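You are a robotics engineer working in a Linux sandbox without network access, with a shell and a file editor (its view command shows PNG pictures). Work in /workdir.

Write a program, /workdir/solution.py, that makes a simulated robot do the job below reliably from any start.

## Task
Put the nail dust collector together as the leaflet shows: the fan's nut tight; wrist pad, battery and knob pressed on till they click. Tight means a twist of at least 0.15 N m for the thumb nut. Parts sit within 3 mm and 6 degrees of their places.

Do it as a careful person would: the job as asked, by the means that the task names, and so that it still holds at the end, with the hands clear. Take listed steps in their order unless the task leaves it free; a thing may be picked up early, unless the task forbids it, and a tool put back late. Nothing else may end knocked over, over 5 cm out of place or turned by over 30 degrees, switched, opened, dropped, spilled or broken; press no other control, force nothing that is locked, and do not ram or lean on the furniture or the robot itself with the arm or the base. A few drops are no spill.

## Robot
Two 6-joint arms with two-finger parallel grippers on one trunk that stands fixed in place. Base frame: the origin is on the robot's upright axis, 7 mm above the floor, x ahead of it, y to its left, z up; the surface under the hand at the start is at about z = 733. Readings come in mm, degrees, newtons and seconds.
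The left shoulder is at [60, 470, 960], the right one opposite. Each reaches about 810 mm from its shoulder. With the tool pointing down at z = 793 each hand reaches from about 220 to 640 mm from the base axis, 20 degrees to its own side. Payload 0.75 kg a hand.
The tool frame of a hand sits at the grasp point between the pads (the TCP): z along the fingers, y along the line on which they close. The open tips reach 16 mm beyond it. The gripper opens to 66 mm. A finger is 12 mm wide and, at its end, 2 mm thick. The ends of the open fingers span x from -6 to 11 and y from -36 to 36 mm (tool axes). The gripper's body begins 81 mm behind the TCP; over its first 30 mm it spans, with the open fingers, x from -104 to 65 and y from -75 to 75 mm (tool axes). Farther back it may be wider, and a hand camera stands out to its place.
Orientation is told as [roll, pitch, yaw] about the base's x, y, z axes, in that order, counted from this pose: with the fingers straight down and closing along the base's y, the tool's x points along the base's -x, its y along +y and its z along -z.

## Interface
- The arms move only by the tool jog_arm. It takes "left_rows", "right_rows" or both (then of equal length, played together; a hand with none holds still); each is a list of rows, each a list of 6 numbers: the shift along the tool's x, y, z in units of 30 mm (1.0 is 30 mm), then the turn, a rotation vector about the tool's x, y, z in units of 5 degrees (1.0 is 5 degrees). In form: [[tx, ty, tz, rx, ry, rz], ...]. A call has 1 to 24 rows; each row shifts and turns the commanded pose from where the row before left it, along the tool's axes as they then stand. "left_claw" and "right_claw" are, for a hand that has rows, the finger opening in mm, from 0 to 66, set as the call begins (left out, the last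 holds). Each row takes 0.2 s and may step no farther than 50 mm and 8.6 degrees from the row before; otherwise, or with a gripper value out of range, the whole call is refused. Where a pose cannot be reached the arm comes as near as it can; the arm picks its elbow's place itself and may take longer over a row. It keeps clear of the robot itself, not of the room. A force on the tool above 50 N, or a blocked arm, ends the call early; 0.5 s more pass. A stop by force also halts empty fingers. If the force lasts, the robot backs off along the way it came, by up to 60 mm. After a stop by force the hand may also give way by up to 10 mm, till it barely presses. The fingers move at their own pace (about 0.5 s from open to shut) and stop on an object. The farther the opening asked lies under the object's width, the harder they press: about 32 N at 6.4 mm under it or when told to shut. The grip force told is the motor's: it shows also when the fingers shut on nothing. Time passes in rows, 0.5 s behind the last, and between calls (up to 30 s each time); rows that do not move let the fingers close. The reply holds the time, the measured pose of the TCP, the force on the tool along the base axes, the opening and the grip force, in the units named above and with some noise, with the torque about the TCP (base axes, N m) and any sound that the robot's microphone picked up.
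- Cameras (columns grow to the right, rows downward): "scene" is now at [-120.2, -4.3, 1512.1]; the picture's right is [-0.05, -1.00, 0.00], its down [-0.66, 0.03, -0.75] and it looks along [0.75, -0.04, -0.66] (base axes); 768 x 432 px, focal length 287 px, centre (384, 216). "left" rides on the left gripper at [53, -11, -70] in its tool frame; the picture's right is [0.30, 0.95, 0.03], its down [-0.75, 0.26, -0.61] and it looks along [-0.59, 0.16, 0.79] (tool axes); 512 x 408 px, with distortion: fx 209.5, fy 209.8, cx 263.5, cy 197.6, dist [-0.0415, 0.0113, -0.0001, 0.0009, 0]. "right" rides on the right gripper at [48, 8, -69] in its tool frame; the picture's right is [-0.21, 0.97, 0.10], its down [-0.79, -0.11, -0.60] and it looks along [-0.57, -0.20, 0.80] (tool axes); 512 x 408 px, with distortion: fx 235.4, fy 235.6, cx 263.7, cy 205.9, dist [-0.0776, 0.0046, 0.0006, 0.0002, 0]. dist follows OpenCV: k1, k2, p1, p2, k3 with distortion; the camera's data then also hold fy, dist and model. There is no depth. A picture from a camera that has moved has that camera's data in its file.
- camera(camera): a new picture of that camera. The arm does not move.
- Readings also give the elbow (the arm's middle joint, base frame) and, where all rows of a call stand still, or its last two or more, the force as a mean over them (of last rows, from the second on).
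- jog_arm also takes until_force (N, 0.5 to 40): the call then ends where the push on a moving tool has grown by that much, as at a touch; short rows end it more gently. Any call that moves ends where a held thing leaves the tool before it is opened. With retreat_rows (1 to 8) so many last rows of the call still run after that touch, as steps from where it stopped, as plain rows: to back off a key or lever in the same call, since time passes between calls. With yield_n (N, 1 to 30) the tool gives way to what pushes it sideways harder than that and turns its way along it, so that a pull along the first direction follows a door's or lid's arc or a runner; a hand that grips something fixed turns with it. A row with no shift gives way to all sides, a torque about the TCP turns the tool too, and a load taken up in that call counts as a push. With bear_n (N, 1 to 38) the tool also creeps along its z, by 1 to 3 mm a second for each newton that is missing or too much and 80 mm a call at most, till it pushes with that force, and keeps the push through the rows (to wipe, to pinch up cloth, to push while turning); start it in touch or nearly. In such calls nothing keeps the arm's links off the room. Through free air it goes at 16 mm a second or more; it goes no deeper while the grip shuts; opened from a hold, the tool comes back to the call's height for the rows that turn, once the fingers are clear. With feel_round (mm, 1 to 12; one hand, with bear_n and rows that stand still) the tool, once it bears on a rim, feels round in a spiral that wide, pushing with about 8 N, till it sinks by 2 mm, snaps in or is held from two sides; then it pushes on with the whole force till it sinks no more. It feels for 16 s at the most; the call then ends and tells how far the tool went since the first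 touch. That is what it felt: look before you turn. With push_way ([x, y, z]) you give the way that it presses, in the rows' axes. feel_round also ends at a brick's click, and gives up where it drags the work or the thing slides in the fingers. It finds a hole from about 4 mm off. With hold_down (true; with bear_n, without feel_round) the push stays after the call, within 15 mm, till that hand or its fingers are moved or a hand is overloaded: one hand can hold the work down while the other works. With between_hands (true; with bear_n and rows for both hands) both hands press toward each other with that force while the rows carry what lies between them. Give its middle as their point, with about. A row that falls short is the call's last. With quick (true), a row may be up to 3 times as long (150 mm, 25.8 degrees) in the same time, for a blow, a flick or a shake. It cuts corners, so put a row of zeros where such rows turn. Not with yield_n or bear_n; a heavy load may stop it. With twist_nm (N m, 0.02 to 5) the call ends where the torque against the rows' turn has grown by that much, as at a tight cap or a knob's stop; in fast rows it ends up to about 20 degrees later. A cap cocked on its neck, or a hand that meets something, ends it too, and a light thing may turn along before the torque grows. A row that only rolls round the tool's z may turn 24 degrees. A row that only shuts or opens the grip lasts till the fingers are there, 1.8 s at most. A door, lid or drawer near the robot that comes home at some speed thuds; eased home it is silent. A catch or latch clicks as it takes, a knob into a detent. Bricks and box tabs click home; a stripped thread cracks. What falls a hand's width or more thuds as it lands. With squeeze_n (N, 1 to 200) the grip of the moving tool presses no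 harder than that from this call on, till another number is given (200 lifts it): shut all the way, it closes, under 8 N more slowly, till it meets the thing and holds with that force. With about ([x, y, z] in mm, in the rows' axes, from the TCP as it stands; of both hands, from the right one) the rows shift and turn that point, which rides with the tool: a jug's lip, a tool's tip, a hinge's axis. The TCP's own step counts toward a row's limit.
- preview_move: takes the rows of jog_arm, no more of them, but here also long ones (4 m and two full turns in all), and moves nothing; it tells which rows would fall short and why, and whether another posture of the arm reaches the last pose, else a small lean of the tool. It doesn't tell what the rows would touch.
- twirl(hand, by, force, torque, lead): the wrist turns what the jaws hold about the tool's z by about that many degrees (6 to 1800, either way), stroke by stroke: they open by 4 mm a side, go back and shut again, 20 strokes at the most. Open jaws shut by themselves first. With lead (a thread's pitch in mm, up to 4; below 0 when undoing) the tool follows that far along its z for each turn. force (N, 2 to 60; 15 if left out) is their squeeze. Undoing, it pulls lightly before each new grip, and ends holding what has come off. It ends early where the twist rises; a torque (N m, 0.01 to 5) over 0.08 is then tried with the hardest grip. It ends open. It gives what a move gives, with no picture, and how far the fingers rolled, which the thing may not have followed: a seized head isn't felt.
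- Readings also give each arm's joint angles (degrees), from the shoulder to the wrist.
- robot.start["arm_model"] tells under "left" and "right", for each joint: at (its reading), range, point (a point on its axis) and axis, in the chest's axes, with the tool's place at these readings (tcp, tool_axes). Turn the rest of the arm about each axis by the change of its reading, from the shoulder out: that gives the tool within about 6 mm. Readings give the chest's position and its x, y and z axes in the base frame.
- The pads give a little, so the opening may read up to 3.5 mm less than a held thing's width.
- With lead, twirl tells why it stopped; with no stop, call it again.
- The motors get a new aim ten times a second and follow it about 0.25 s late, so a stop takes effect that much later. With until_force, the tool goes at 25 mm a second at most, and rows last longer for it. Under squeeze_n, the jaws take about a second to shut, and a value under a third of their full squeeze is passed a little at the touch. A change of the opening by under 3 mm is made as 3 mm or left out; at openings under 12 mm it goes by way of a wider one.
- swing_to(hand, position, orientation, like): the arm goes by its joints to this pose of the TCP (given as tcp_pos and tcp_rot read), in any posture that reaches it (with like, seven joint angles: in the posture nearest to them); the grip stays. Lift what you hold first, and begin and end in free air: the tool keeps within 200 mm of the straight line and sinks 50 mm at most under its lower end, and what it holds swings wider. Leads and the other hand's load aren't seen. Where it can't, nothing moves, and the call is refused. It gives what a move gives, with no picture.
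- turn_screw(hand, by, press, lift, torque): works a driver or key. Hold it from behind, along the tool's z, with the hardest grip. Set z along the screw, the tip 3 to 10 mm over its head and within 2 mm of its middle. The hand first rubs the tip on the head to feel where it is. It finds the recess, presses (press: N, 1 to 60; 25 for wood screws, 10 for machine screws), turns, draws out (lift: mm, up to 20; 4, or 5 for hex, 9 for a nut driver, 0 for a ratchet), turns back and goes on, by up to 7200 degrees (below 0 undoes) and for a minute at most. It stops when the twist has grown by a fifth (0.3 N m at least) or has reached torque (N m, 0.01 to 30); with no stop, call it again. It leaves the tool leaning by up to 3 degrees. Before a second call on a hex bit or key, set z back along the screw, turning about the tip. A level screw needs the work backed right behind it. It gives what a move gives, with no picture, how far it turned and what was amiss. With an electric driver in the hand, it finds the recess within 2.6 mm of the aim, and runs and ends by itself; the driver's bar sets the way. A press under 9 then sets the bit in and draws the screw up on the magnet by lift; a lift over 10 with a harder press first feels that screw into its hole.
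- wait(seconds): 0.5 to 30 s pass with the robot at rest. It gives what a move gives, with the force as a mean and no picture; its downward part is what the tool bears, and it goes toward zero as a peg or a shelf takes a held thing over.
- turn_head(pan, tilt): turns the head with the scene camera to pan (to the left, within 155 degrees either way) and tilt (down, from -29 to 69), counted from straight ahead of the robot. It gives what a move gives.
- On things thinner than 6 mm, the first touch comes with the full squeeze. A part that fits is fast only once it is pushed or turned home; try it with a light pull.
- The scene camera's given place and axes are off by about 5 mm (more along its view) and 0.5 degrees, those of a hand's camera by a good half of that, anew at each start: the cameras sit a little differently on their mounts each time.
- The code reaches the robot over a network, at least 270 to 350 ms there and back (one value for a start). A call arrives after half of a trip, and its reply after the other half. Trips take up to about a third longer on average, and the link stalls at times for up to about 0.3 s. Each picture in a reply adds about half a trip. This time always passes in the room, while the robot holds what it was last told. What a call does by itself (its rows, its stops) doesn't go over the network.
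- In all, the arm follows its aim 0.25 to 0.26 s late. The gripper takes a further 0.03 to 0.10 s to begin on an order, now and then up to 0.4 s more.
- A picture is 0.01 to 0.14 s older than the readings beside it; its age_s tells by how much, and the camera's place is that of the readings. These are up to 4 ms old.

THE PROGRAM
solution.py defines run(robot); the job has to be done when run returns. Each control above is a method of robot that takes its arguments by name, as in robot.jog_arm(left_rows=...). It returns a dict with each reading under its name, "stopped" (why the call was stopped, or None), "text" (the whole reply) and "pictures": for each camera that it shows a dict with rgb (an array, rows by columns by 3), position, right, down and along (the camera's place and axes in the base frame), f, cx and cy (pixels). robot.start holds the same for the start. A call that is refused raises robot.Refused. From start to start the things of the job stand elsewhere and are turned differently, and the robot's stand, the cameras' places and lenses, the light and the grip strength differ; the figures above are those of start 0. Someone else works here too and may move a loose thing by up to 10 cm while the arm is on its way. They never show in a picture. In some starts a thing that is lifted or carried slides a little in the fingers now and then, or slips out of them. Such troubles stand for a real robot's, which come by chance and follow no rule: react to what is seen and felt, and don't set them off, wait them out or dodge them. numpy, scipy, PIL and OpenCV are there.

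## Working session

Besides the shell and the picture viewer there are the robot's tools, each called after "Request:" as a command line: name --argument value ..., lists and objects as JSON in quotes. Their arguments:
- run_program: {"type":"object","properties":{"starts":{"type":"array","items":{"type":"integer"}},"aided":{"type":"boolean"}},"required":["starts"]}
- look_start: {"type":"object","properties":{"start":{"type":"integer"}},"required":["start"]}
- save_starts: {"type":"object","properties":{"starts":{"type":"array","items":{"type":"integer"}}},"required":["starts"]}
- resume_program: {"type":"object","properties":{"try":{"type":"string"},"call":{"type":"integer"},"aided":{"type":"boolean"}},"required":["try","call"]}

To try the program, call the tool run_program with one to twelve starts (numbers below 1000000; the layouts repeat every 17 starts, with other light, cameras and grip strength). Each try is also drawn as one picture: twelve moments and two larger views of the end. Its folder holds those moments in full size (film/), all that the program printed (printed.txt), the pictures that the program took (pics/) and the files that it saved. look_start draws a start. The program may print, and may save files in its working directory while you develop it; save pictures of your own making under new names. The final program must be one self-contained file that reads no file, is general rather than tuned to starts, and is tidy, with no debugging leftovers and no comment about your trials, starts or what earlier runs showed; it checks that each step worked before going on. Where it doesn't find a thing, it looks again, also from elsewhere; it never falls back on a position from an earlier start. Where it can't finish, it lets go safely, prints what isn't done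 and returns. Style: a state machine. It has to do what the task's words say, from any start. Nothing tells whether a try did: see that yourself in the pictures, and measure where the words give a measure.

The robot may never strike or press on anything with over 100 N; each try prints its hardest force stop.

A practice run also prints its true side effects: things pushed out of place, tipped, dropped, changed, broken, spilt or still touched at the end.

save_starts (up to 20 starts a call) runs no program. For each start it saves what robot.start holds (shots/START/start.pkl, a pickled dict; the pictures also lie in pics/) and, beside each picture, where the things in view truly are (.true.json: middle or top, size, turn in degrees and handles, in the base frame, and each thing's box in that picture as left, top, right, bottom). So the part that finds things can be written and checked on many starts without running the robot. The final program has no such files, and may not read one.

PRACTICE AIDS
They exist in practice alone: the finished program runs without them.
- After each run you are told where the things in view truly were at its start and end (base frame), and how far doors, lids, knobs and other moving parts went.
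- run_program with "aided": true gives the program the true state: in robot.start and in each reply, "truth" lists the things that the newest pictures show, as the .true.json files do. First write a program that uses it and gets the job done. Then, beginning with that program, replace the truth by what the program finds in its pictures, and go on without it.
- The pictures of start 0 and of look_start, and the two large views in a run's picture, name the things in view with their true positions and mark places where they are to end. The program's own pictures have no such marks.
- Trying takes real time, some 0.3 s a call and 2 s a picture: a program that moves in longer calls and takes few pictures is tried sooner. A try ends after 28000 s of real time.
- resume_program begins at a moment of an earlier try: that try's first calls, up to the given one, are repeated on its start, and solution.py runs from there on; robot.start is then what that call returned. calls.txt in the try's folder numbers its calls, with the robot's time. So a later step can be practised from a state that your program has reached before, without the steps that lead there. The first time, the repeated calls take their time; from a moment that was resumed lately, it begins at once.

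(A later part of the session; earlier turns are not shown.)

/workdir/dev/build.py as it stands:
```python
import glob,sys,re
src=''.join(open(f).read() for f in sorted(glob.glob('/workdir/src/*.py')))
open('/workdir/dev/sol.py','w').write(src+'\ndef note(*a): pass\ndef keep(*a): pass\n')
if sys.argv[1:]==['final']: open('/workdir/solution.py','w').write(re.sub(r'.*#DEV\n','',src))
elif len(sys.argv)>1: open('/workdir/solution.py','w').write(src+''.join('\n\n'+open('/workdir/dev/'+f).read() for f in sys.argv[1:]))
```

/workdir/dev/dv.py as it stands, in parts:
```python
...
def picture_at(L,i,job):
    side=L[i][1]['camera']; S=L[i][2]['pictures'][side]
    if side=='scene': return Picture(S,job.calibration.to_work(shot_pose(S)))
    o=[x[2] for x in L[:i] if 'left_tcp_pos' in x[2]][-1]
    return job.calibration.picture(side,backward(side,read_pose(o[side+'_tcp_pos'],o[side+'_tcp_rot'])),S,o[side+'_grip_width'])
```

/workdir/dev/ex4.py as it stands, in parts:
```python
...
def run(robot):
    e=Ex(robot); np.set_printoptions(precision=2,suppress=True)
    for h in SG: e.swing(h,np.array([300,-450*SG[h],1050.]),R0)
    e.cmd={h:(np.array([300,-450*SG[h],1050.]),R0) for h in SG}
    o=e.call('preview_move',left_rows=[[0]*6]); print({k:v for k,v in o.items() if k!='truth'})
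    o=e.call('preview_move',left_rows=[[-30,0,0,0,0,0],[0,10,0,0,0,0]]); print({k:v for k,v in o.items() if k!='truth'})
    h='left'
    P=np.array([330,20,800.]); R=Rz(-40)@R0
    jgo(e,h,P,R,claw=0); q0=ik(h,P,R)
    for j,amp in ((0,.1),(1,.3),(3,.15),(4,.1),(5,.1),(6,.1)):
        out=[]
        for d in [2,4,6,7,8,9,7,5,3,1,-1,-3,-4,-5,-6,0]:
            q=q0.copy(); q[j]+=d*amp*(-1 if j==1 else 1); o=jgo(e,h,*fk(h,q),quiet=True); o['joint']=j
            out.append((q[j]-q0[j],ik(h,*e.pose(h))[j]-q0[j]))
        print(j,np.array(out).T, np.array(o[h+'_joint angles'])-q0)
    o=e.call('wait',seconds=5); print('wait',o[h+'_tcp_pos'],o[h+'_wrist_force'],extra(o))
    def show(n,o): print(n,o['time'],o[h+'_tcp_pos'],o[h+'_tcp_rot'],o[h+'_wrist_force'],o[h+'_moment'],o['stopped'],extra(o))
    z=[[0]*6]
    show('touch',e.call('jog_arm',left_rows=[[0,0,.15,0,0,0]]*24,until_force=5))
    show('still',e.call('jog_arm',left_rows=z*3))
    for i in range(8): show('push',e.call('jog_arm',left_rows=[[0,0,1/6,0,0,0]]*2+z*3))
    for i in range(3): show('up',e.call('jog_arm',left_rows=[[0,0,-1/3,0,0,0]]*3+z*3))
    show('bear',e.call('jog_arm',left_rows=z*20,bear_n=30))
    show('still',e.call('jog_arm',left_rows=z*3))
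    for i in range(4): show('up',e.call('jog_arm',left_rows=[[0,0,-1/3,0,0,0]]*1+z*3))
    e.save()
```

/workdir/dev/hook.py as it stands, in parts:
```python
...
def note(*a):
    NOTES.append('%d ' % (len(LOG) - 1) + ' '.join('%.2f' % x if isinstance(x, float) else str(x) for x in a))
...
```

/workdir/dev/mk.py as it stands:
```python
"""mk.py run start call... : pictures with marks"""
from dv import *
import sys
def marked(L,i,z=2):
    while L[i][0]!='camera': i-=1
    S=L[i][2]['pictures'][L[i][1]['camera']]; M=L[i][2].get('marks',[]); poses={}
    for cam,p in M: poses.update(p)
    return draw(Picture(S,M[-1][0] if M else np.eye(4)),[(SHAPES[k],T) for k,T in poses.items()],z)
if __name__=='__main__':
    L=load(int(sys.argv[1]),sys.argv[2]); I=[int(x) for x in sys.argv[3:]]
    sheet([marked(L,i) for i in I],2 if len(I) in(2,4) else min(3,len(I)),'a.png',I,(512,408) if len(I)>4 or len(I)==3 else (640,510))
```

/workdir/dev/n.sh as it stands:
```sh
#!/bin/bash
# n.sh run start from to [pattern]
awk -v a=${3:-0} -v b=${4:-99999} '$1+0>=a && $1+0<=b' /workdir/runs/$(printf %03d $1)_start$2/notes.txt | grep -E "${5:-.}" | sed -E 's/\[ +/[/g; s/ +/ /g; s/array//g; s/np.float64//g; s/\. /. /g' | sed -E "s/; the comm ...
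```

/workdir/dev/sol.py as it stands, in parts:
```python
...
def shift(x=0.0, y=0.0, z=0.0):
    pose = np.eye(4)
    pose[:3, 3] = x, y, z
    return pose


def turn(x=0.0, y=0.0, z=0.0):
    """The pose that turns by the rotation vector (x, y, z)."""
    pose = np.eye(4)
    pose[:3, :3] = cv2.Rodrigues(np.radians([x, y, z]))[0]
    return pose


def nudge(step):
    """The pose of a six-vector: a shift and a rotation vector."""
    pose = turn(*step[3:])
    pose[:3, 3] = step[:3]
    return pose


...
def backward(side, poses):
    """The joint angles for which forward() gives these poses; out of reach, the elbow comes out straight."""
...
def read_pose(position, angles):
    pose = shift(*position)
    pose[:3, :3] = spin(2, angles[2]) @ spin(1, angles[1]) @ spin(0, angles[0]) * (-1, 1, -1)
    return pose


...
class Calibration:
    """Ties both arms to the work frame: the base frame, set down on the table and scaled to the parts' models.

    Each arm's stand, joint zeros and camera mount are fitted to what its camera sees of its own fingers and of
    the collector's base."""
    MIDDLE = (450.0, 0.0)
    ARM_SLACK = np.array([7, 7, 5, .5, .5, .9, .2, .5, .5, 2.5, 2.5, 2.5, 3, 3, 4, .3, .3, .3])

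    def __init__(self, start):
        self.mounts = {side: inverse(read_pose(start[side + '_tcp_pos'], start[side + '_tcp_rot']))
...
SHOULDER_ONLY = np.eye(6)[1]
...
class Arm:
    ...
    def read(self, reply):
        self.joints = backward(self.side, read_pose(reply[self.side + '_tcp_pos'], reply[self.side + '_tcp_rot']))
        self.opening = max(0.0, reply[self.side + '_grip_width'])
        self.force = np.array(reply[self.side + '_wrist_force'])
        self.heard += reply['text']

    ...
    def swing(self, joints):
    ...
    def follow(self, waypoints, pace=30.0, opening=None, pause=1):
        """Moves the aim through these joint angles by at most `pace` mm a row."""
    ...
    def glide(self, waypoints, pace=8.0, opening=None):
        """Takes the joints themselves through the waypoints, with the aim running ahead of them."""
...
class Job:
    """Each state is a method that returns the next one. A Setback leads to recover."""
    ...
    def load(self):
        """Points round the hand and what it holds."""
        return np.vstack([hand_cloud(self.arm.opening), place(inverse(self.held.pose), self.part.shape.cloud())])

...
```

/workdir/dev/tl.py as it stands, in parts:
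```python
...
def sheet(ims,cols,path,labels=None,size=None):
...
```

```bash
cd /workdir/dev; cat > dips.py <<'E'
from dv import *
import re,sys
def q(L,i,side):
    while side+'_tcp_pos' not in L[i][2]: i-=1
    o=L[i][2]; return backward(side,read_pose(o[side+'_tcp_pos'],o[side+'_tcp_rot']))
for n,s in [tuple(map(int,a.split('_'))) for a in sys.argv[1:]]:
    L=load(n,s); N=open(f'/workdir/runs/{n:03d}_start{s}/notes.txt').read().split('\n'); name=''
    for j,l in enumerate(N):
        if '== insert' in l: name=l.split()[3]
        if ' down [' in l and 'set down' not in l:
            i=int(l.split()[0]); side='left' if 'left_rows' in L[i][1] else 'right'
            print(n,s,name,re.sub(' +',' ',N[j-1].split('settled')[-1]),re.sub(' +',' ',l.split('(')[0].split('down')[1]),'dq',np.round(q(L,i,side)-q(L,i-1,side),2),'F',L[i][2][side+'_wrist_force'][2],'q',q(L,i,side)[1:5].astype(int))
E
python dips.py 19_0 19_3 18_3 18_7 17_10 16_3
```

```text
19 0 rotor  11 [-0.2 0.9 -2.3 -0.9 -1.4 -1.6]  [-0. -0.1 27.4 -0. -1.4 -1.5]  dq [ 0.    0.69  0.06  0.07 -0.32  0.02] F 2.1 q [48 65 16 48]
19 0 nut  6 [-0.3 0.3 -0.2 -1.4 -0.2 2.1]  [-0.1 0.4 9.8 -0.9 0.5 2. ]  dq [ 0.    0.67  0.06 -0.04 -0.27  0.12] F 0.8 q [50 62 -6 49]
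19 0 duct  9 [-0.7 0.1 -2. -0.2 -0. 0.1]  [-1. 4.3 7.7 0.9 0.1 0.1]  dq [ 0.04  0.09  0.11 -0.07 -0.93  0.05] F 4.0 q [48 59  3 71]
19 0 teal  2 [-0.3 0.1 0.5 0.4 -0.5 -0.1]  [ 1.3 0.5 38.4 0.3 -0.8 -0. ]  dq [-0.03  0.    0.19 -0.13 -0.36 -0.08] F 0.5 q [44 60 -3 77]
19 0 teal  11 [ 0.1 0.3 -2.7 0.3 -0.4 -0.1]  [-1.4 -0.6 33.6 0.2 0.4 0.4]  dq [-0.02  0.37 -0.13 -0.18 -0.03 -0.43] F 6.2 q [ 35  80 -17  54]
19 0 yellow  9 [-0.3 -0.5 -1.5 0.1 -0.5 0.3]  [ 0.8 -0.5 15.2 0.3 0.1 0.1]  dq [ 0.05  0.61  0.18  0.1  -0.35  0.2 ] F 0.8 q [52 47  1 89]
19 3 rotor  5 [ 0. 0.1 -0.3 -0.6 -0.6 -6.9]  [ 0.6 -2.5 37. -1. -0.7 -6.8]  dq [-0.02 -0.01  0.01 -0.27 -0.38 -0.14] F -1.0 q [52 56  7 40]
19 3 rotor  11 [ 0.2 -0.3 -1.7 -0.2 0.1 -5. ]  [-0. -0.3 29.7 0. 0.2 -5. ]  dq [-0.04  0.39  0.2   0.41 -0.26 -0.46] F 0.9 q [50 64 29 31]
19 3 nut  3 [ 0.3 -0.2 -1.3 0.4 -0.5 0.2]  [ 0.8 0.5 8.5 0.2 -0.4 0.4]  dq [ 0.05  0.86  0.08 -0.62 -0.5   0.33] F 0.2 q [ 31  96 -18  37]
19 3 duct  11 [ 0.7 -2.2 4.6 -0.9 -0.1 -0.3]  [-1.4 1.3 5.2 -0.2 0.5 0.2]  dq [ 0.01  0.01  0.01 -0.08  0.21 -0.56] F -2.7 q [56 41 11 73]
19 3 teal  8 [-0.3 -0.2 1.6 0.6 -0.7 0.1]  [-0.2 -0.6 33.6 0.2 -0.4 0.2]  dq [ 0.01  0.71  0.11 -0.13 -0.24 -0.1 ] F 1.6 q [41 66  9 81]
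19 3 yellow  9 [-0.6 0.1 -1.5 0.5 0.4 -0.2]  [-0.2 -1.5 16.6 -0.2 -0.6 -0.2]  dq [ 0.04  0.65 -0.1  -0.05 -0.33  0.02] F 1.1 q [36 75  3 71]
19 3 yellow  11 [ 0.9 -0.2 0. 0.3 -0.9 0.3]  [ 2.6 0.3 24.6 -0.9 -0.6 0.2]  dq [ 0.06  0.03 -0.09 -0.01 -0.44  0.15] F -2.8 q [47 54  2 77]
18 3 rotor  5 [-0. -0.5 -0.5 0.3 0.5 1.2]  [-0.3 -0.2 32.1 0.9 0.4 1.3]  dq [-0.    0.32  0.1  -0.03 -0.01 -0.03] F 1.8 q [45 65  6 49]
18 3 nut  6 [ 0.3 0.5 -0.3 -0.3 -0.5 8. ]  [-0.2 0.6 11.2 -0.3 0. -6.9]  dq [-0.02  0.32  0.51 -0.34 -0.64  0.13] F 1.6 q [ 47  66 -10  47]
18 7 rotor  7 [-0. 0.3 -1.2 -1.3 -0.5 0.5]  [-0.7 0.6 30.2 -1. -0.4 0.5]  dq [-0.03  0.26  0.44 -0.06 -0.39  0.05] F 1.8 q [48 60 -5 52]
18 7 nut  6 [-0.6 0.3 -0.4 -0.4 -0.5 -2.1]  [-0.5 -0.8 10.7 -0. -0.6 -2.2]  dq [ 0.04  0.27  0.64 -0.14 -0.91 -0.04] F 3.1 q [51 58 12 53]
17 10 rotor  11 [-0.1 0. -1.5 1. -1.5 1.2]  [ 0.1 -0.8 27.9 -0.2 -1.4 1.1]  dq [ 0.02  0.73  0.03 -0.34 -0.26  0.21] F 0.7 q [43 69  0 56]
17 10 nut  11 [ 0.2 0.6 1. 1.3 -1.5 0.1]  [ 0. 1.2 17.7 1.5 -0.7 1.9]  dq [-0.01  0.04 -0.09  0.15  0.02 -0.29] F -1.7 q [44 68 -1 57]
17 10 nut  11 [-1.4 0.1 -0.7 0.9 -1. 1. ]  [ 0.2 0.1 9.6 1. -0.6 0.7]  dq [ 0.02  0.73 -0.01 -0.02  0.13 -0.02] F -0.3 q [45 69 -2 55]
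16 3 rotor  9 [ 0.2 0.7 -0.2 -0.8 -0.8 -0.3]  [ -1.1 1.3 29.3 -0.1 -0.6 -15.6]  dq [-0.07  0.5   0.17 -0.02 -0.04  0.26] F 1.2 q [54 53 14 43]
16 3 nut  6 [-0.3 -0. -2.1 -0. -0. -0. ]  [ -0.5 -0. 9.1 -0.6 0.2 -45.2]  dq [ 0.03  0.76 -0.1  -0.06  0.02  0.22] F 1.4 q [ 33  92 -21  46]
```

```bash
cd /workdir/dev; W=150 ./n.sh 16 3 160 400 "== insert|down|felt|sink|bear"; W=150 ./n.sh 19 3 325 366 "hold|track|SETB"; python - <<'E'
from mk import *
L=load(19,3)
for i in range(339,347):
    o=L[i][2]; print(i,L[i][0],o.get('right_wrist_force'),o.get('right_moment'),[ (t['centre'],t['tilt']) for t in o.get('truth',[]) if 'white fan' in t['name'] or 'yellow' in t['name']])
M=load(19,0)
sheet([marked(L,305),marked(M,355),marked(M,359),marked(M,365)],2,'a.png',None,(700,560))
E
```

```text
325 hold 0 0 0.75 152 [0 -0.1 -0.1 -0.2 -0.1 0.1] w 6.30
325 track duct 0.73 0.73 133 all 0.73 133 [-0.1 0.6 0 0 0 -0.1]
328 hold 0 0 0.84 152 [0 0 0 0 0 0.] w 6.30
328 track duct 0.96 0.96 52 all 0.85 78 [-0.3 -1.9 0.1 0 0 0.1]
342 SETBACK it does not go in
348 hold 12 28 0.61 152 [-0.1 0 0.3 0.2 0 0 ] w 6.30
348 track duct 0.47 0.47 119 all 0.47 119 [0.6 -1.6 0 0 0 -0.2]
348 track duct 0.71 0.71 86 all 0.67 86 [-0.5 4.4 0.3 0.1 0.2 0.3]
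351 hold 6 0 0.67 147 [-0.1 -1. 2.4 -4. 0.1 -0.1] w 6.30
351 track duct 0.55 0.84 76 all 0.89 76 [-5.2 -13. -1. 0.1 0.3 -0.2]
339 jog_arm [1.4, 1.0, 1.1] [-0.1, 0.09, -0.02] [([393.0, -114.0, 799.0], 0), ([394.0, -104.0, 840.0], 1)]
340 jog_arm [-5.1, -2.0, 12.0] [0.04, 0.18, -0.01] [([391.0, -117.0, 799.0], 0), ([392.0, -106.0, 833.0], 1)]
341 swing_to [-1.3, -2.5, 1.7] [-0.04, -0.27, 0.01] [([391.0, -117.0, 799.0], 0), ([392.0, -106.0, 833.0], 1)]
342 jog_arm [-3.4, -4.7, 8.1] [-0.1, 0.31, 0.12] [([391.0, -116.0, 799.0], 0), ([392.0, -105.0, 833.0], 1)]
343 swing_to [-0.3, -1.5, -0.5] [-0.04, -0.21, 0.02] [([391.0, -116.0, 799.0], 0), ([392.0, -105.0, 833.0], 1)]
344 jog_arm [0.1, -0.9, -5.8] [0.11, -0.06, 0.01] [([390.0, -116.0, 842.0], 0), ([391.0, -105.0, 876.0], 1)]
345 jog_arm [-6.5, -2.0, 15.5] [-0.01, 0.16, 0.05] [([504.0, -276.0, 789.0], 2), ([517.0, -274.0, 818.0], 1)]
346 camera None None [([505.0, -276.0, 789.0], 2), ([517.0, -274.0, 818.0], 1)]
```

View /workdir/pics/a.png

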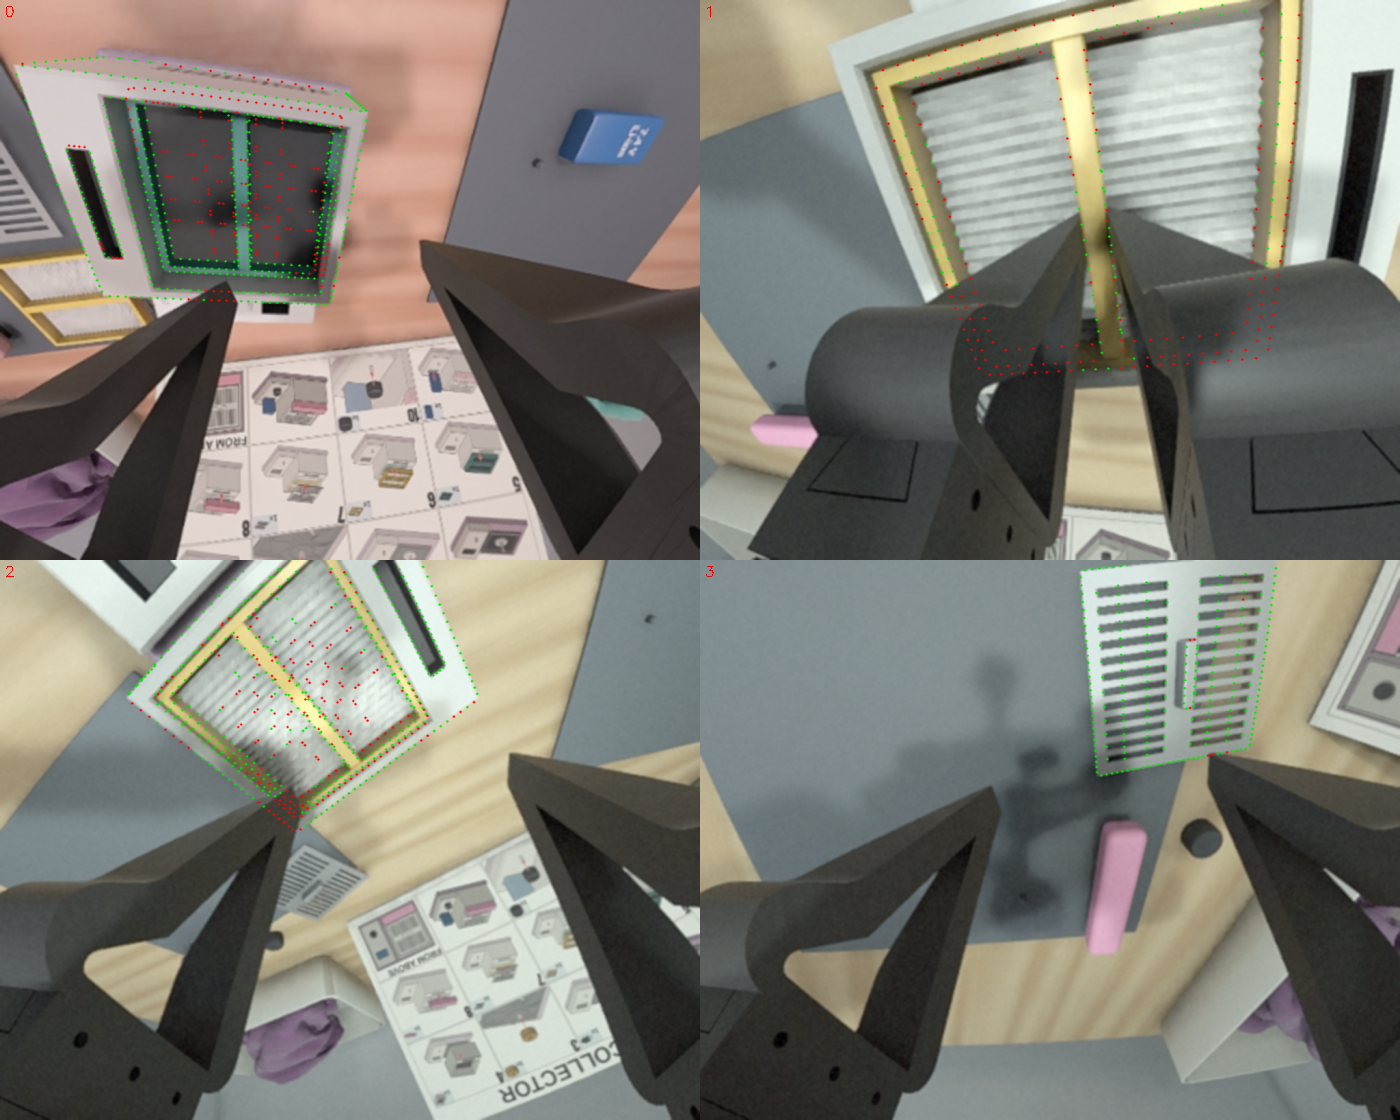

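```bash
cd /workdir/dev; for r in 15 14 13; do for s in 3 7; do [ -f ../runs/0${r}_start$s/notes.txt ] && W=150 ./n.sh $r $s 0 900 "== insert|down|felt|sink" | sed -n '/insert yellow/,$p' | head -9; done; done; W=150 ./n.sh 19 0 360 365
```

```text
281 == insert yellow filter right
287 down [-1.4 0.6 13.3 0.7 0.6 -0.1] (T([-38.9, 12.4, 97.3]), -180.0, 1)
288 sink [0 -1.3 6.7 -0.1 -0.1 0 ] [0.7 1.6 2.8] (T([-38. , 11.3, 90 ]), -180.0, 0)
289 sink [-0.3 -1. 0.7 -0.1 -0.1 0.1] [1.2 1.6 3. ] (T([-38. , 11.3, 84.9]), -180.0, 0)
361 follow [0.93, 0.94, 0.66, 0.44] [0.3 5.1 0.3 0.1 0.1 -0.9]
361 == find grille right
363 recognise grille 0.99 284 284 [622. -142. 5.3 0 0 116. ] moved 10.04
365 track grille 0.99 0.99 253 all 0.99 536 [-0.2 0.1 0.2 0.2 0 0 ]
365 == prepare grille right
365 relay inf inf 94
365 SETBACK no grasp reaches it
365 == recover grille right
```

```bash
cd /workdir/dev; cat > aims.py <<'E'
from dv import *
def trace(L):
    cmd={}; out=[]
    for i,(n,k,o) in enumerate(L):
        if n=='swing_to': side=k['hand']; cmd[side]=read_pose(k['position'],k['orientation'])
        elif n=='jog_arm':
            side='left' if 'left_rows' in k else 'right'
            if o['stopped'] or 'bear_n' in k or 'out of reach' in o['text']: cmd[side]=None
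            if cmd.get(side) is not None:
                for r in k[side+'_rows']: cmd[side]=cmd[side]@nudge(np.array(r)*(30,30,30,5,5,5))
        else: continue
        if cmd[side] is not None: out.append((i,side,backward(side,cmd[side]),backward(side,read_pose(o[side+'_tcp_pos'],o[side+'_tcp_rot'])),np.array(o[side+'_wrist_force'])))
    return out
if __name__=='__main__':
  for n,s in((19,0),(19,3)):
    L=load(n,s); T={t[0]:t for t in trace(L)}
    for l in open(f'/workdir/runs/{n:03d}_start{s}/notes.txt'):
        if ' down [' in l and 'set down' not in l:
            i=int(l.split()[0]); a,b=T[i-1],T[i]; print(i,a[3]-a[2],'->',b[3]-b[2],'daim',(b[2]-a[2])[1].round(2))
  L=load(19,0); T=trace(L)
  for a,b in zip(T,T[1:]):
    if 296<=b[0]<=308 or 338<=b[0]<=348: print(b[0],'daim',b[2]-a[2],'off',b[3]-b[2],len(L[b[0]][1].get('right_rows',[])))
E
python aims.py | sed -E 's/ +/ /g'
```

```text
87 [ 0.09 0.57 0.44 -0.11 0.05 -0.17] -> [ 0.09 0.32 0.49 -0.04 -0.27 -0.15] daim 0.94
124 [-0.01 0.66 0.29 0.16 0.34 -0.17] -> [-0.01 0.4 0.35 0.11 0.07 -0.06] daim 0.93
244 [ 0.14 1.52 -0.31 -0.2 1.06 0.3 ] -> [ 0.18 0.58 -0.2 -0.27 0.13 0.35] daim 1.03
280 [ 0.21 3.04 -0.19 0.17 0.28 -0.12] -> [ 0.18 1.99 -0. 0.04 -0.08 -0.2 ] daim 1.05
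308 [ 0.05 0.46 0.48 0.06 -0. 0.37] -> [ 0.03 -0.23 0.35 -0.12 -0.03 -0.06] daim 1.06
348 [ 0.02 0.71 0.41 0.03 0.13 -0.11] -> [ 0.07 0.27 0.59 0.12 -0.22 0.09] daim 1.05
62 [-0.05 3.08 0.15 0.48 0.54 -0.52] -> [-0.07 2.23 0.16 0.21 0.16 -0.65] daim 0.84
86 [ 0.07 0.73 0.34 -0.33 0.18 0.28] -> [ 0.03 0.28 0.54 0.08 -0.08 -0.18] daim 0.85
125 [ 0.05 0.28 0.45 0.41 0.22 -0.24] -> [ 0.1 0.04 0.53 -0.21 -0.28 0.09] daim 1.11
249 [ 0.32 3.37 -0.26 -0.27 0.26 1.06] -> [ 0.33 2.47 -0.25 -0.34 0.47 0.5 ] daim 0.91
296 [ 0.2 1.22 -0.64 0.54 0.58 -0.16] -> [ 0.2 0.82 -0.53 0.41 0.34 -0.26] daim 1.11
339 [0.03 0.39 0.47 0.03 0.26 0.26] -> [ 0.07 -0.07 0.37 -0.02 -0.07 0.28] daim 1.11
365 [-0.03 2.91 0.61 0.02 0.53 0.06] -> [0.03 1.94 0.52 0.02 0.09 0.21] daim 0.99
296 daim [ 0.27 0.32 0.58 -0.89 -0.97 0.75] off [-0.28 0.41 -0.15 0.53 0.51 -0.11] 2
297 daim [-0.46 1.2 0.56 -0.05 -1.77 0.12] off [0.16 0.13 0.33 0.08 0.07 0.32] 7
298 daim [ 0. -0. 0. 0.08 -0.61 0.24] off [ 0.18 0.37 0.47 -0.23 -0.12 0.53] 5
299 daim [ 0. -0. 0. 0.04 0. -0.06] off [0.07 0.44 0.34 0.31 0.01 0.02] 5
300 daim [-0. 0. 0. -0. -0. -0.28] off [0.02 0.58 0.21 0.21 0.06 0.03] 5
301 daim [ 0. -0. 0. 0.39 0. -0.17] off [0.04 0.5 0.33 0.01 0.01 0.39] 5
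302 daim [ 0. 0. 0. 0. 0. -0.07] off [ 0.03 0.51 0.33 0.03 -0.01 0.35] 5
303 daim [ 0. 0. 0. -0. 0. -0.08] off [ 0.04 0.51 0.36 -0.02 0.13 0.27] 5
304 daim [-0. -0. 0. 0. -0.18 -0. ] off [ 0. 0.51 0.36 -0.19 0.3 0.34] 5
305 daim [ 0.36 -0. 0. -1.44 -0. 1.11] off [ 0.16 0.49 0.44 0.14 -0.08 0.16] 5
306 daim [ 0. -0. 0. -0.07 0.02 0.09] off [ 0.05 0.46 0.49 -0.08 -0.02 0.34] 5
307 daim [-0. 0. -0. 0.37 0. -0.26] off [ 0.05 0.46 0.48 0.06 -0. 0.37] 5
308 daim [ 0. 1.06 0. -0. -0. 0. ] off [ 0.03 -0.23 0.35 -0.12 -0.03 -0.06] 6
338 daim [ 0.05 0.56 -0.12 -0.33 -0.29 -0.4 ] off [-0.19 0.22 0.68 0.3 -0.03 -0.02] 3
339 daim [ 0. 0. 2.9 0. -3.23 -0.35] off [ 0.02 0.35 0.51 -0.14 -0.31 0.33] 5
340 daim [-0. 0. -0.46 0. 0.35 0. ] off [-0.01 0.49 -0.11 -0.14 0.13 0.22] 5
341 daim [-0. 0. -0. 0. -0.11 0.17] off [ 0.02 0.47 0.49 -0.18 -0.21 -0.03] 5
342 daim [-0. 0. -0.22 -0. 0.32 0.15] off [ 0.05 0.52 0.12 -0.19 0.06 0.26] 5
343 daim [ 0. -0. 0. -0.4 -0.33 -0.03] off [ 0.04 0.61 0.22 -0.11 0.28 0.18] 5
344 daim [ 0. 0. -0.18 0.12 0. 0. ] off [ 0.02 0.69 0.38 -0.03 -0.16 0.08] 5
345 daim [ 0. 0. -0.43 0.06 0.48 0. ] off [-0. 0.66 0.05 0.28 0. -0.04] 5
346 daim [-0. 0. -0. -0.05 0.17 -0.02] off [ 0.05 0.65 0.46 -0.22 -0.19 0.23] 5
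347 daim [ 0. -0. 0. 0.01 -0.39 0. ] off [ 0.02 0.71 0.41 0.03 0.13 -0.11] 5
348 daim [ 0. 1.05 0. -0. -0. 0. ] off [ 0.07 0.27 0.59 0.12 -0.22 0.09] 6
```

```bash
cd /workdir/dev; cat > t_wait.py <<'E'
def run(robot):
    job=Job(robot); arm=job.arms[1]
    for a in job.arms: a.swing(a.home)
    q0=backward('right',shift(400,-70,900)@turn(y=170)); arm.swing(q0); rng=np.random.default_rng(0)
    moved=np.array([1,0,1,1,1,1])
    for k in range(14):
        aim=q0+rng.uniform(-1,1,6)*moved
        arm.follow([aim+arm.RUN_UP*moved*s for s in (1,1,-.15,0)] if k<7 else [aim]); out=[arm.joints-aim]
        for _ in range(7): arm.read(robot.wait(seconds=.5)); out.append(arm.joints-aim)
        note(k,*['|'+' '.join('%d'%round(x*100) for x in np.array(out)[:,j]) for j in (0,2,3,4,5)])
E
python build.py t_wait.py hook.py
```

```text
(no output)
```

Request:
run_program --starts '[3]' --aided true

```text
start 3: the program ran to its end; ended at 158 s after 115 calls; force stops 0; side effects: none; picture: runs/020_start3/film.png
truly, at the start (base frame, mm): dust collector base middle [443.0, -115.0, 770.0], turned 3.0 degrees; black fan rotor middle [472.0, 108.0, 759.0], turned 43.0 degrees; white fan duct middle [520.0, 298.0, 787.0], turned -117.0 degrees; teal carbon filter middle [411.0, -445.0, 757.0], turned 9.0 degrees; yellow pleated filter middle [517.0, -273.0, 757.0], turned 98.0 degrees; metal grille middle [407.0, -315.0, 757.0], turned -174.0 degrees; thumb nut middle [318.0, 83.0, 756.0], turned -83.0 degrees; pink wrist pad middle [569.0, -411.0, 767.0], turned 100.0 degrees; blue battery pack middle [351.0, 178.0, 761.0], turned -177.0 degrees; black speed knob middle [512.0, -436.0, 758.0], turned 179.0 degrees; duct board middle [392.0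, 202.0, 751.0], turned -86.0 degrees; filter board middle [462.0, -363.0, 753.0], turned -81.0 degrees; leaflet middle [715.0, -21.0, 877.0], turned -84.0 degrees
truly, at the end (base frame, mm): dust collector base middle [443.0, -115.0, 770.0], turned 3.0 degrees; black fan rotor middle [472.0, 108.0, 759.0], turned 43.0 degrees; white fan duct middle [520.0, 298.0, 787.0], turned -117.0 degrees; teal carbon filter middle [411.0, -445.0, 757.0], turned 9.0 degrees; yellow pleated filter middle [517.0, -273.0, 757.0], turned 98.0 degrees; metal grille middle [407.0, -315.0, 757.0], turned -174.0 degrees; thumb nut middle [318.0, 83.0, 756.0], turned -83.0 degrees; pink wrist pad middle [569.0, -411.0, 767.0], turned 100.0 degrees; blue battery pack middle [351.0, 178.0, 761.0], turned -177.0 degrees; black speed knob middle [512.0, -436.0, 758.0], turned 179.0 degrees; duct board middle [392.0, 202.0, 751.0], turned -86.0 degrees; leaflet middle [715.0, -21.0, 877.0], turned -84.0 degrees; filter board middle [462.0, -363.0, 753.0], turned -81.0 degrees
```

```bash
cat /workdir/runs/020_start3/notes.txt
```

```text
11 0 |1 1 1 1 0 0 0 0 |23 23 23 23 26 26 26 26 |34 34 34 34 34 34 34 34 |29 29 29 29 27 27 27 27 |-17 -17 -17 -17 -18 -18 -18 -18
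19 1 |9 9 9 9 9 9 9 9 |-6 -6 -6 -6 -5 -5 -5 -5 |6 6 6 6 6 6 6 6 |26 26 26 26 25 25 25 25 |-8 -8 -8 -8 -8 -8 -8 -8
27 2 |-9 -9 -9 -9 -9 -9 -9 -9 |-27 -27 -27 -27 -27 -27 -27 -27 |24 24 24 24 24 24 24 24 |32 32 32 32 32 32 32 32 |6 6 6 6 6 6 6 6
35 3 |4 4 4 4 4 4 4 4 |-27 -27 -27 -27 -27 -27 -27 -27 |6 6 6 6 6 6 6 6 |76 76 76 76 76 76 76 76 |7 7 7 7 7 7 7 7
43 4 |12 12 12 12 12 12 12 12 |-21 -21 -21 -21 -21 -20 -20 -20 |7 7 7 7 7 7 7 7 |32 32 32 32 32 30 30 30 |-9 -9 -9 -9 -9 -9 -9 -9
51 5 |4 8 8 8 8 8 8 8 |-25 -20 -20 -20 -20 -20 -20 -20 |15 5 5 5 5 5 5 5 |47 39 39 39 39 39 39 39 |-9 -1 -1 -1 -1 -1 -1 -1
59 6 |9 9 9 9 9 9 9 9 |-45 -45 -45 -45 -45 -45 -44 -44 |0 0 0 0 0 0 0 0 |64 64 64 64 64 64 63 63 |15 15 15 15 15 15 15 15
67 7 |-18 -17 -17 -17 -17 -17 -17 -17 |9 5 5 5 5 5 5 5 |1 1 1 1 1 1 1 1 |86 89 89 89 89 89 89 89 |-38 -38 -38 -38 -38 -38 -38 -38
75 8 |8 8 10 10 10 10 10 10 |2 6 -4 -4 -4 -4 -4 0 |25 25 19 19 19 19 19 19 |-25 -27 -15 -15 -15 -15 -15 -18 |30 29 33 33 33 33 33 33
83 9 |-8 -8 -8 -8 -8 -8 -8 -8 |78 78 78 78 78 78 78 78 |-26 -26 -26 -26 -26 -26 -26 -26 |16 16 16 16 16 16 16 16 |23 23 23 23 23 23 23 23
91 10 |-24 -24 -23 -23 -23 -23 -23 -23 |65 70 67 67 67 67 67 67 |18 15 15 15 15 15 15 15 |13 2 3 3 3 3 3 3 |-53 -52 -52 -52 -52 -52 -52 -52
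99 11 |-5 -4 -4 -4 -4 -4 -4 -4 |13 16 16 16 16 16 16 16 |35 35 35 35 35 35 35 35 |-13 -14 -14 -14 -14 -14 -14 -14 |-18 -17 -17 -17 -17 -17 -17 -17
107 12 |-35 -35 -35 -35 -35 -35 -35 -35 |45 45 45 45 45 45 45 45 |-10 -10 -10 -10 -10 -10 -10 -10 |-23 -23 -23 -23 -23 -23 -23 -23 |-15 -15 -15 -15 -15 -15 -15 -15
115 13 |-19 -16 -16 -16 -16 -16 -16 -16 |14 15 15 15 16 16 16 16 |-11 -11 -11 -11 -11 -11 -11 -11 |5 5 5 5 3 3 3 3 |24 26 26 26 26 26 26 26
115 cpu 0.24
```

```bash
cd /workdir/dev; cat > t_wait.py <<'E'
def run(robot):
    job=Job(robot); arm=job.arms[1]
    for a in job.arms: a.swing(a.home)
    rng=np.random.default_rng(0); moved=np.array([1,0,1,1,1,1]); res={}
    for k in range(64):
        q0=backward('right',shift(400+rng.uniform(-30,30),-70,880)@turn(z=50)@turn(y=180-rng.uniform(0,30)))
        if k==0: arm.swing(q0)
        arm.glide([q0-SHOULDER_ONLY*3,q0],12)
        aim=np.where(moved,q0+rng.uniform(-1,1,6),arm.aim)
        arm.follow([aim+arm.RUN_UP*moved*s for s in (1,1,-.15,0)]); a=arm.joints; v=k%4
        aim=np.where(moved,aim if v in(0,2) else a-(0,0,.3,0,.1,0),a-.4)
        arm.follow([aim,aim+SHOULDER_ONLY*.9] if v<2 else [aim+SHOULDER_ONLY*.9],2.5 if v<2 else 40)
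        res.setdefault(v,[]).append(arm.joints-a)
    for v in res: note(v,np.mean(res[v],0)*100,np.std(res[v],0)*100,np.array(res[v])[:,1],np.array(res[v])[:,4])
E
python build.py t_wait.py hook.py
```

```text
(no output)
```

```bash
cd /workdir; ls; wc -l src/*.py; ls dev; ls runs | tail -5
```

```text
dev
pics
runs
shots
solution.py
src
start0
  130 src/a_geometry.py
   74 src/b_outline.py
  192 src/c_parts.py
  178 src/d_vision.py
  172 src/e_calibration.py
  169 src/f_arm.py
  138 src/g_bench.py
  187 src/h_planner.py
  500 src/i_job.py
 1740 total
aims.py
an4.py
an5.py
an6.py
an7.py
an8.py
ba1.py
ba2.py
ba3.pkl
ba3.py
ba4.pkl
build.py
cal1.py
cal3.pkl
cams3.pkl
click1.py
dips.py
dv.py
e1.py
e2.py
e3.py
e4.py
e5.py
e6.py
ed.py
ex1.py
ex2.py
ex3.py
ex4.py
ex5.py
ex6.py
ex_lib.py
fing.py
fr1.py
hook.py
kin.pkl
lay.py
lf1.py
mk.py
n.sh
p.py
q1.py
q2.py
q3.py
q4.py
q5.py
q6.py
r1.py
rot1.py
rot2.py
rotT.pkl
sc1.py
sol.py
sv1.py
t_ins.py
t_rep.py
t_survey.py
t_wait.py
tint.py
tl.py
vis0.py
018_start3
018_start7
019_start0
019_start3
020_start3
```

```bash
cd /workdir; cat src/f_arm.py; cat dev/t_wait.py
```

```text
# ---------------------------------------------------------------- moving an arm

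SHOULDER_ONLY = np.eye(6)[1]


class Setback(Exception):
    """A step that did not work out, and from which the job can go on another way."""


class Arm:
    """Drives one arm by its joints.

    The joints stick and rest off their aim. Coming in along the same short run-up makes that offset (lag)
    repeat, so that it can be measured and aimed off; and a joint that is left alone stays where it is."""
    RUN_UP = np.array([0.8, -4.2, -1.5, 1.3, 1.3, 1.3])
    SCATTER = np.array([0.1, 0.15, 0.2, 0.1, 0.13, 0.13])  # by how much a joint misses after its run-up
    STIFFNESS = np.array([4.5, 4.5, 5.0, 2.0, 2.0, 2.0])  # N m per degree

    def __init__(self, robot, side, calibration):
        self.robot, self.side, self.calibration = robot, side, calibration
        self.home = backward(side, shift(300, 450 * np.sign(SHOULDERS[side][1]), 1050) @ turn(y=180))
        self.lags = np.array([self.trail(self.home, -self.RUN_UP)] * 2)
        self.heard = ''
        self.read(robot.start)
        self.lose_aim()

    def read(self, reply):
        self.joints = backward(self.side, read_pose(reply[self.side + '_tcp_pos'], reply[self.side + '_tcp_rot']))
        self.opening = max(0.0, reply[self.side + '_grip_width'])
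        self.force = np.array(reply[self.side + '_wrist_force'])
        self.heard += reply['text']

    def lose_aim(self):
        """After a move that ended by itself, the pose that the motors aim at is only roughly known."""
        self.aim, self.aim_known = self.joints, False

    @property
    def tool(self):
        return self.calibration.tool(self.side, self.joints)

    def solve(self, tools):
        return self.calibration.joints(self.side, tools)

    def shot(self):
        return self.robot.camera(camera=self.side)['pictures'][self.side]

    def look(self):
        return self.calibration.picture(self.side, self.joints, self.shot(), self.opening)

    def swing(self, joints):
        pose, sign = forward(self.side, joints), -np.sign(SHOULDERS[self.side][1])
        self.read(self.robot.swing_to(hand=self.side, position=pose[:3, 3].tolist(), orientation=np.array(pose_angles(pose)).tolist(),
                                      like=np.insert(joints * (sign, 1, 1, sign, 1, sign), 2, 0).tolist()))
        self.aim, self.aim_known = joints, True
        if np.abs(self.joints - joints).max() > 6:
            self.lose_aim()
            raise Setback('the arm did not get there')

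    def jog(self, rows, **options):
        reply = self.robot.jog_arm(**{self.side + '_rows': rows}, **options)
        self.read(reply)
        return reply

    def follow(self, waypoints, pace=30.0, opening=None, pause=1):
        """Moves the aim through these joint angles by at most `pace` mm a row."""
        poses = [forward(self.side, self.aim)]
        for start, end in zip([self.aim] + waypoints, waypoints):
            for count in itertools.count(1):
                leg = [forward(self.side, joints) for joints in np.linspace(start, end, count + 1)]
                steps = np.array([between(*pair) for pair in zip(leg, leg[1:])])
                if length(steps[:, :3]).max() <= pace and length(steps[:, 3:]).max() <= 8.4:
                    break
            poses += leg[1:]
        rows = [(between(*pair) / (30, 30, 30, 5, 5, 5)).tolist() for pair in zip(poses, poses[1:])] + [[0.0] * 6] * pause
        claw = {} if opening is None else {self.side + '_claw': float(np.clip(opening, 0, 66))}
        for first in range(0, len(rows), 24):
            reply = self.jog(rows[first:first + 24], **claw)
            if reply['stopped'] or 'out of reach' in reply['text']:
                self.lose_aim()
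                raise Setback(reply['stopped'] or 'out of reach')
        self.aim = ([self.aim] + waypoints)[-1]

    def grip(self, opening):
        self.follow([], opening=opening, pause=5)

    def slide(self, vector, pace=8.0):
        """Moves the tool along a straight line."""
        shares = np.linspace(0, 1, math.ceil(length(vector) / 20) + 1)[1:]
        self.glide([self.solve(shift(*np.multiply(vector, share)) @ self.tool) for share in shares], pace)

    def trail(self, joints, heading):
        """About how far the joints rest from their aim after a move in these directions."""
        reach = length((forward(self.side, joints)[:3, 3] - SHOULDERS[self.side])[:2])
        return np.where(np.less(heading, 0), (0.15, reach / 205, 1.0, 0.15, 0.3, 0.15), (-0.15, 0.3, -0.1, -0.25, -0.25, -0.15))

    def glide(self, waypoints, pace=8.0, opening=None):
        """Takes the joints themselves through the waypoints, with the aim running ahead of them."""
        aims, at = [], self.joints
        offset = np.clip(at - self.aim, self.trail(at, 1), self.trail(at, -1))
        for goal in np.clip(waypoints, JOINT_RANGE[0] - 2, JOINT_RANGE[1] + 2):
            before, offset = offset, np.where(np.abs(goal - at) > 0.15, self.trail(goal, goal - at), offset)
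            aims += [at - offset] * int(np.abs(offset - before).max() > 0.35) + [goal - offset]
            at = goal
        self.follow(aims, pace, opening)

    def dip(self, depth):
        """Lowers the tool by the shoulder alone."""
        self.follow([self.aim + depth * SHOULDER_ONLY / -self.motion(self.tool[:3, 3])[1, 2]], 2.5)

    def motion(self, point):
        """For each joint, how a degree of it shifts a point that rides with the tool, and turns the tool."""
        local = inverse(self.tool) @ shift(*point)
        return np.array([between(shift(*point), self.calibration.tool(self.side, self.joints + step) @ local)
                         for step in np.eye(6) * 0.1]) * 10

    def settle(self, goal, point, tolerance):
        """Corrects the joints that promise most, again and again, till the tool is at the goal.

        tolerance: how far the point may be off sideways and in height, and the tool in tilt and in yaw."""
        scale, local = np.array(tolerance)[[0, 0, 1, 2, 2, 3]], inverse(goal) @ shift(*point)
        for attempt in range(12):
            miss = between(shift(*point), self.tool @ local) / scale
            if length(miss) < 1 + attempt / 10:
                break
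            slopes, options = (self.motion((self.tool @ local)[:3, 3]) / scale).T, []
            for moved in np.array([*itertools.product((0, 1), (0,), *[(0, 1)] * 4), (1,) * 6][1:]):
                change = -np.linalg.pinv(slopes * moved) @ miss
                options.append((length(miss + slopes @ change) ** 2 + np.square(slopes * moved * self.SCATTER).sum() / 2, moved, change))
            _, moved, change = min(options, key=lambda option: option[0])
            lag = self.lags[moved[1]]
            aim = np.where(moved, self.joints + change - lag, self.aim)
            self.follow([aim + self.RUN_UP * moved * share for share in ((1, 1, 0.6, 0.25, 0) if moved[1] else (1, 1, -0.15, 0))])
            lag += np.clip(self.joints - aim - lag, -0.5, 0.5) * moved * 0.4
            note('  moved', ''.join(map(str, moved)), between(shift(*point), self.tool @ local))  #DEV
        note('settled', attempt, miss * scale)  #DEV

    def descend(self, goal, point, tolerance, height, overshoot):
        """Settles that high over the goal, on the arc along which the shoulder then takes the point there."""
        self.glide([self.solve(shift(z=height + 14) @ goal)], 5)
        way = self.motion(place(self.tool @ inverse(goal), point))[1, :3]
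        back = shift(*way * height / way[2])
        self.settle(back @ goal, place(back, point), tolerance)
        self.dip(height + overshoot)

    def bear(self, force, **options):
        """Pushes straight down with that force, and then takes the strain off the joints."""
        reply = self.jog([[0.0] * 6] * 4, bear_n=force, push_way=(-self.tool[2, :3]).tolist(), **options)
        note('bear', force, options, self.force, reply['text'].split('head pan')[1][20:].replace('\n', ' | ')[:150])  #DEV
        self.relax()

    def relax(self):
        self.swing(self.joints - (self.trail(self.joints, 1) + self.trail(self.joints, -1)) / 2)

    def roll(self, angle, step=24.0, **options):
        """Turns the last joint alone to that angle; tells whether it got there without a stop."""
        count = math.ceil(abs(angle - self.aim[5]) / step + 0.01)
        reply = self.jog([[0.0] * 5 + [float(angle - self.aim[5]) / count / 5]] * count, **options)
        note('roll', angle, options, self.joints[5], np.array(reply[self.side + '_moment']) * 100, self.opening, reply['text'].split('head pan')[1][20:].replace('\n', ' | ')[:150]) if options else None  #DEV
        self.aim = np.r_[self.aim[:5], angle]
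        if reply['stopped']:
            self.relax()
        return not reply['stopped']

    def strain(self, force, point):
        """The aim at which the tool, where it now is, pushes down on the point with that force."""
        motion = self.motion(point)[:, 2]
        return self.joints - self.trail(self.joints, -motion) * (np.abs(motion) > 0.7) - np.degrees(motion * force) / 1000 / self.STIFFNESS
def run(robot):
    job=Job(robot); arm=job.arms[1]
    for a in job.arms: a.swing(a.home)
    rng=np.random.default_rng(0); moved=np.array([1,0,1,1,1,1]); res={}
    for k in range(64):
        q0=backward('right',shift(400+rng.uniform(-30,30),-70,880)@turn(z=50)@turn(y=180-rng.uniform(0,30)))
        if k==0: arm.swing(q0)
        arm.glide([q0-SHOULDER_ONLY*3,q0],12)
        aim=np.where(moved,q0+rng.uniform(-1,1,6),arm.aim)
        arm.follow([aim+arm.RUN_UP*moved*s for s in (1,1,-.15,0)]); a=arm.joints; v=k%4
        aim=np.where(moved,aim if v in(0,2) else a-(0,0,.3,0,.1,0),a-.4)
        arm.follow([aim,aim+SHOULDER_ONLY*.9] if v<2 else [aim+SHOULDER_ONLY*.9],2.5 if v<2 else 40)
        res.setdefault(v,[]).append(arm.joints-a)
    for v in res: note(v,np.mean(res[v],0)*100,np.std(res[v],0)*100,np.array(res[v])[:,1],np.array(res[v])[:,4])
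```

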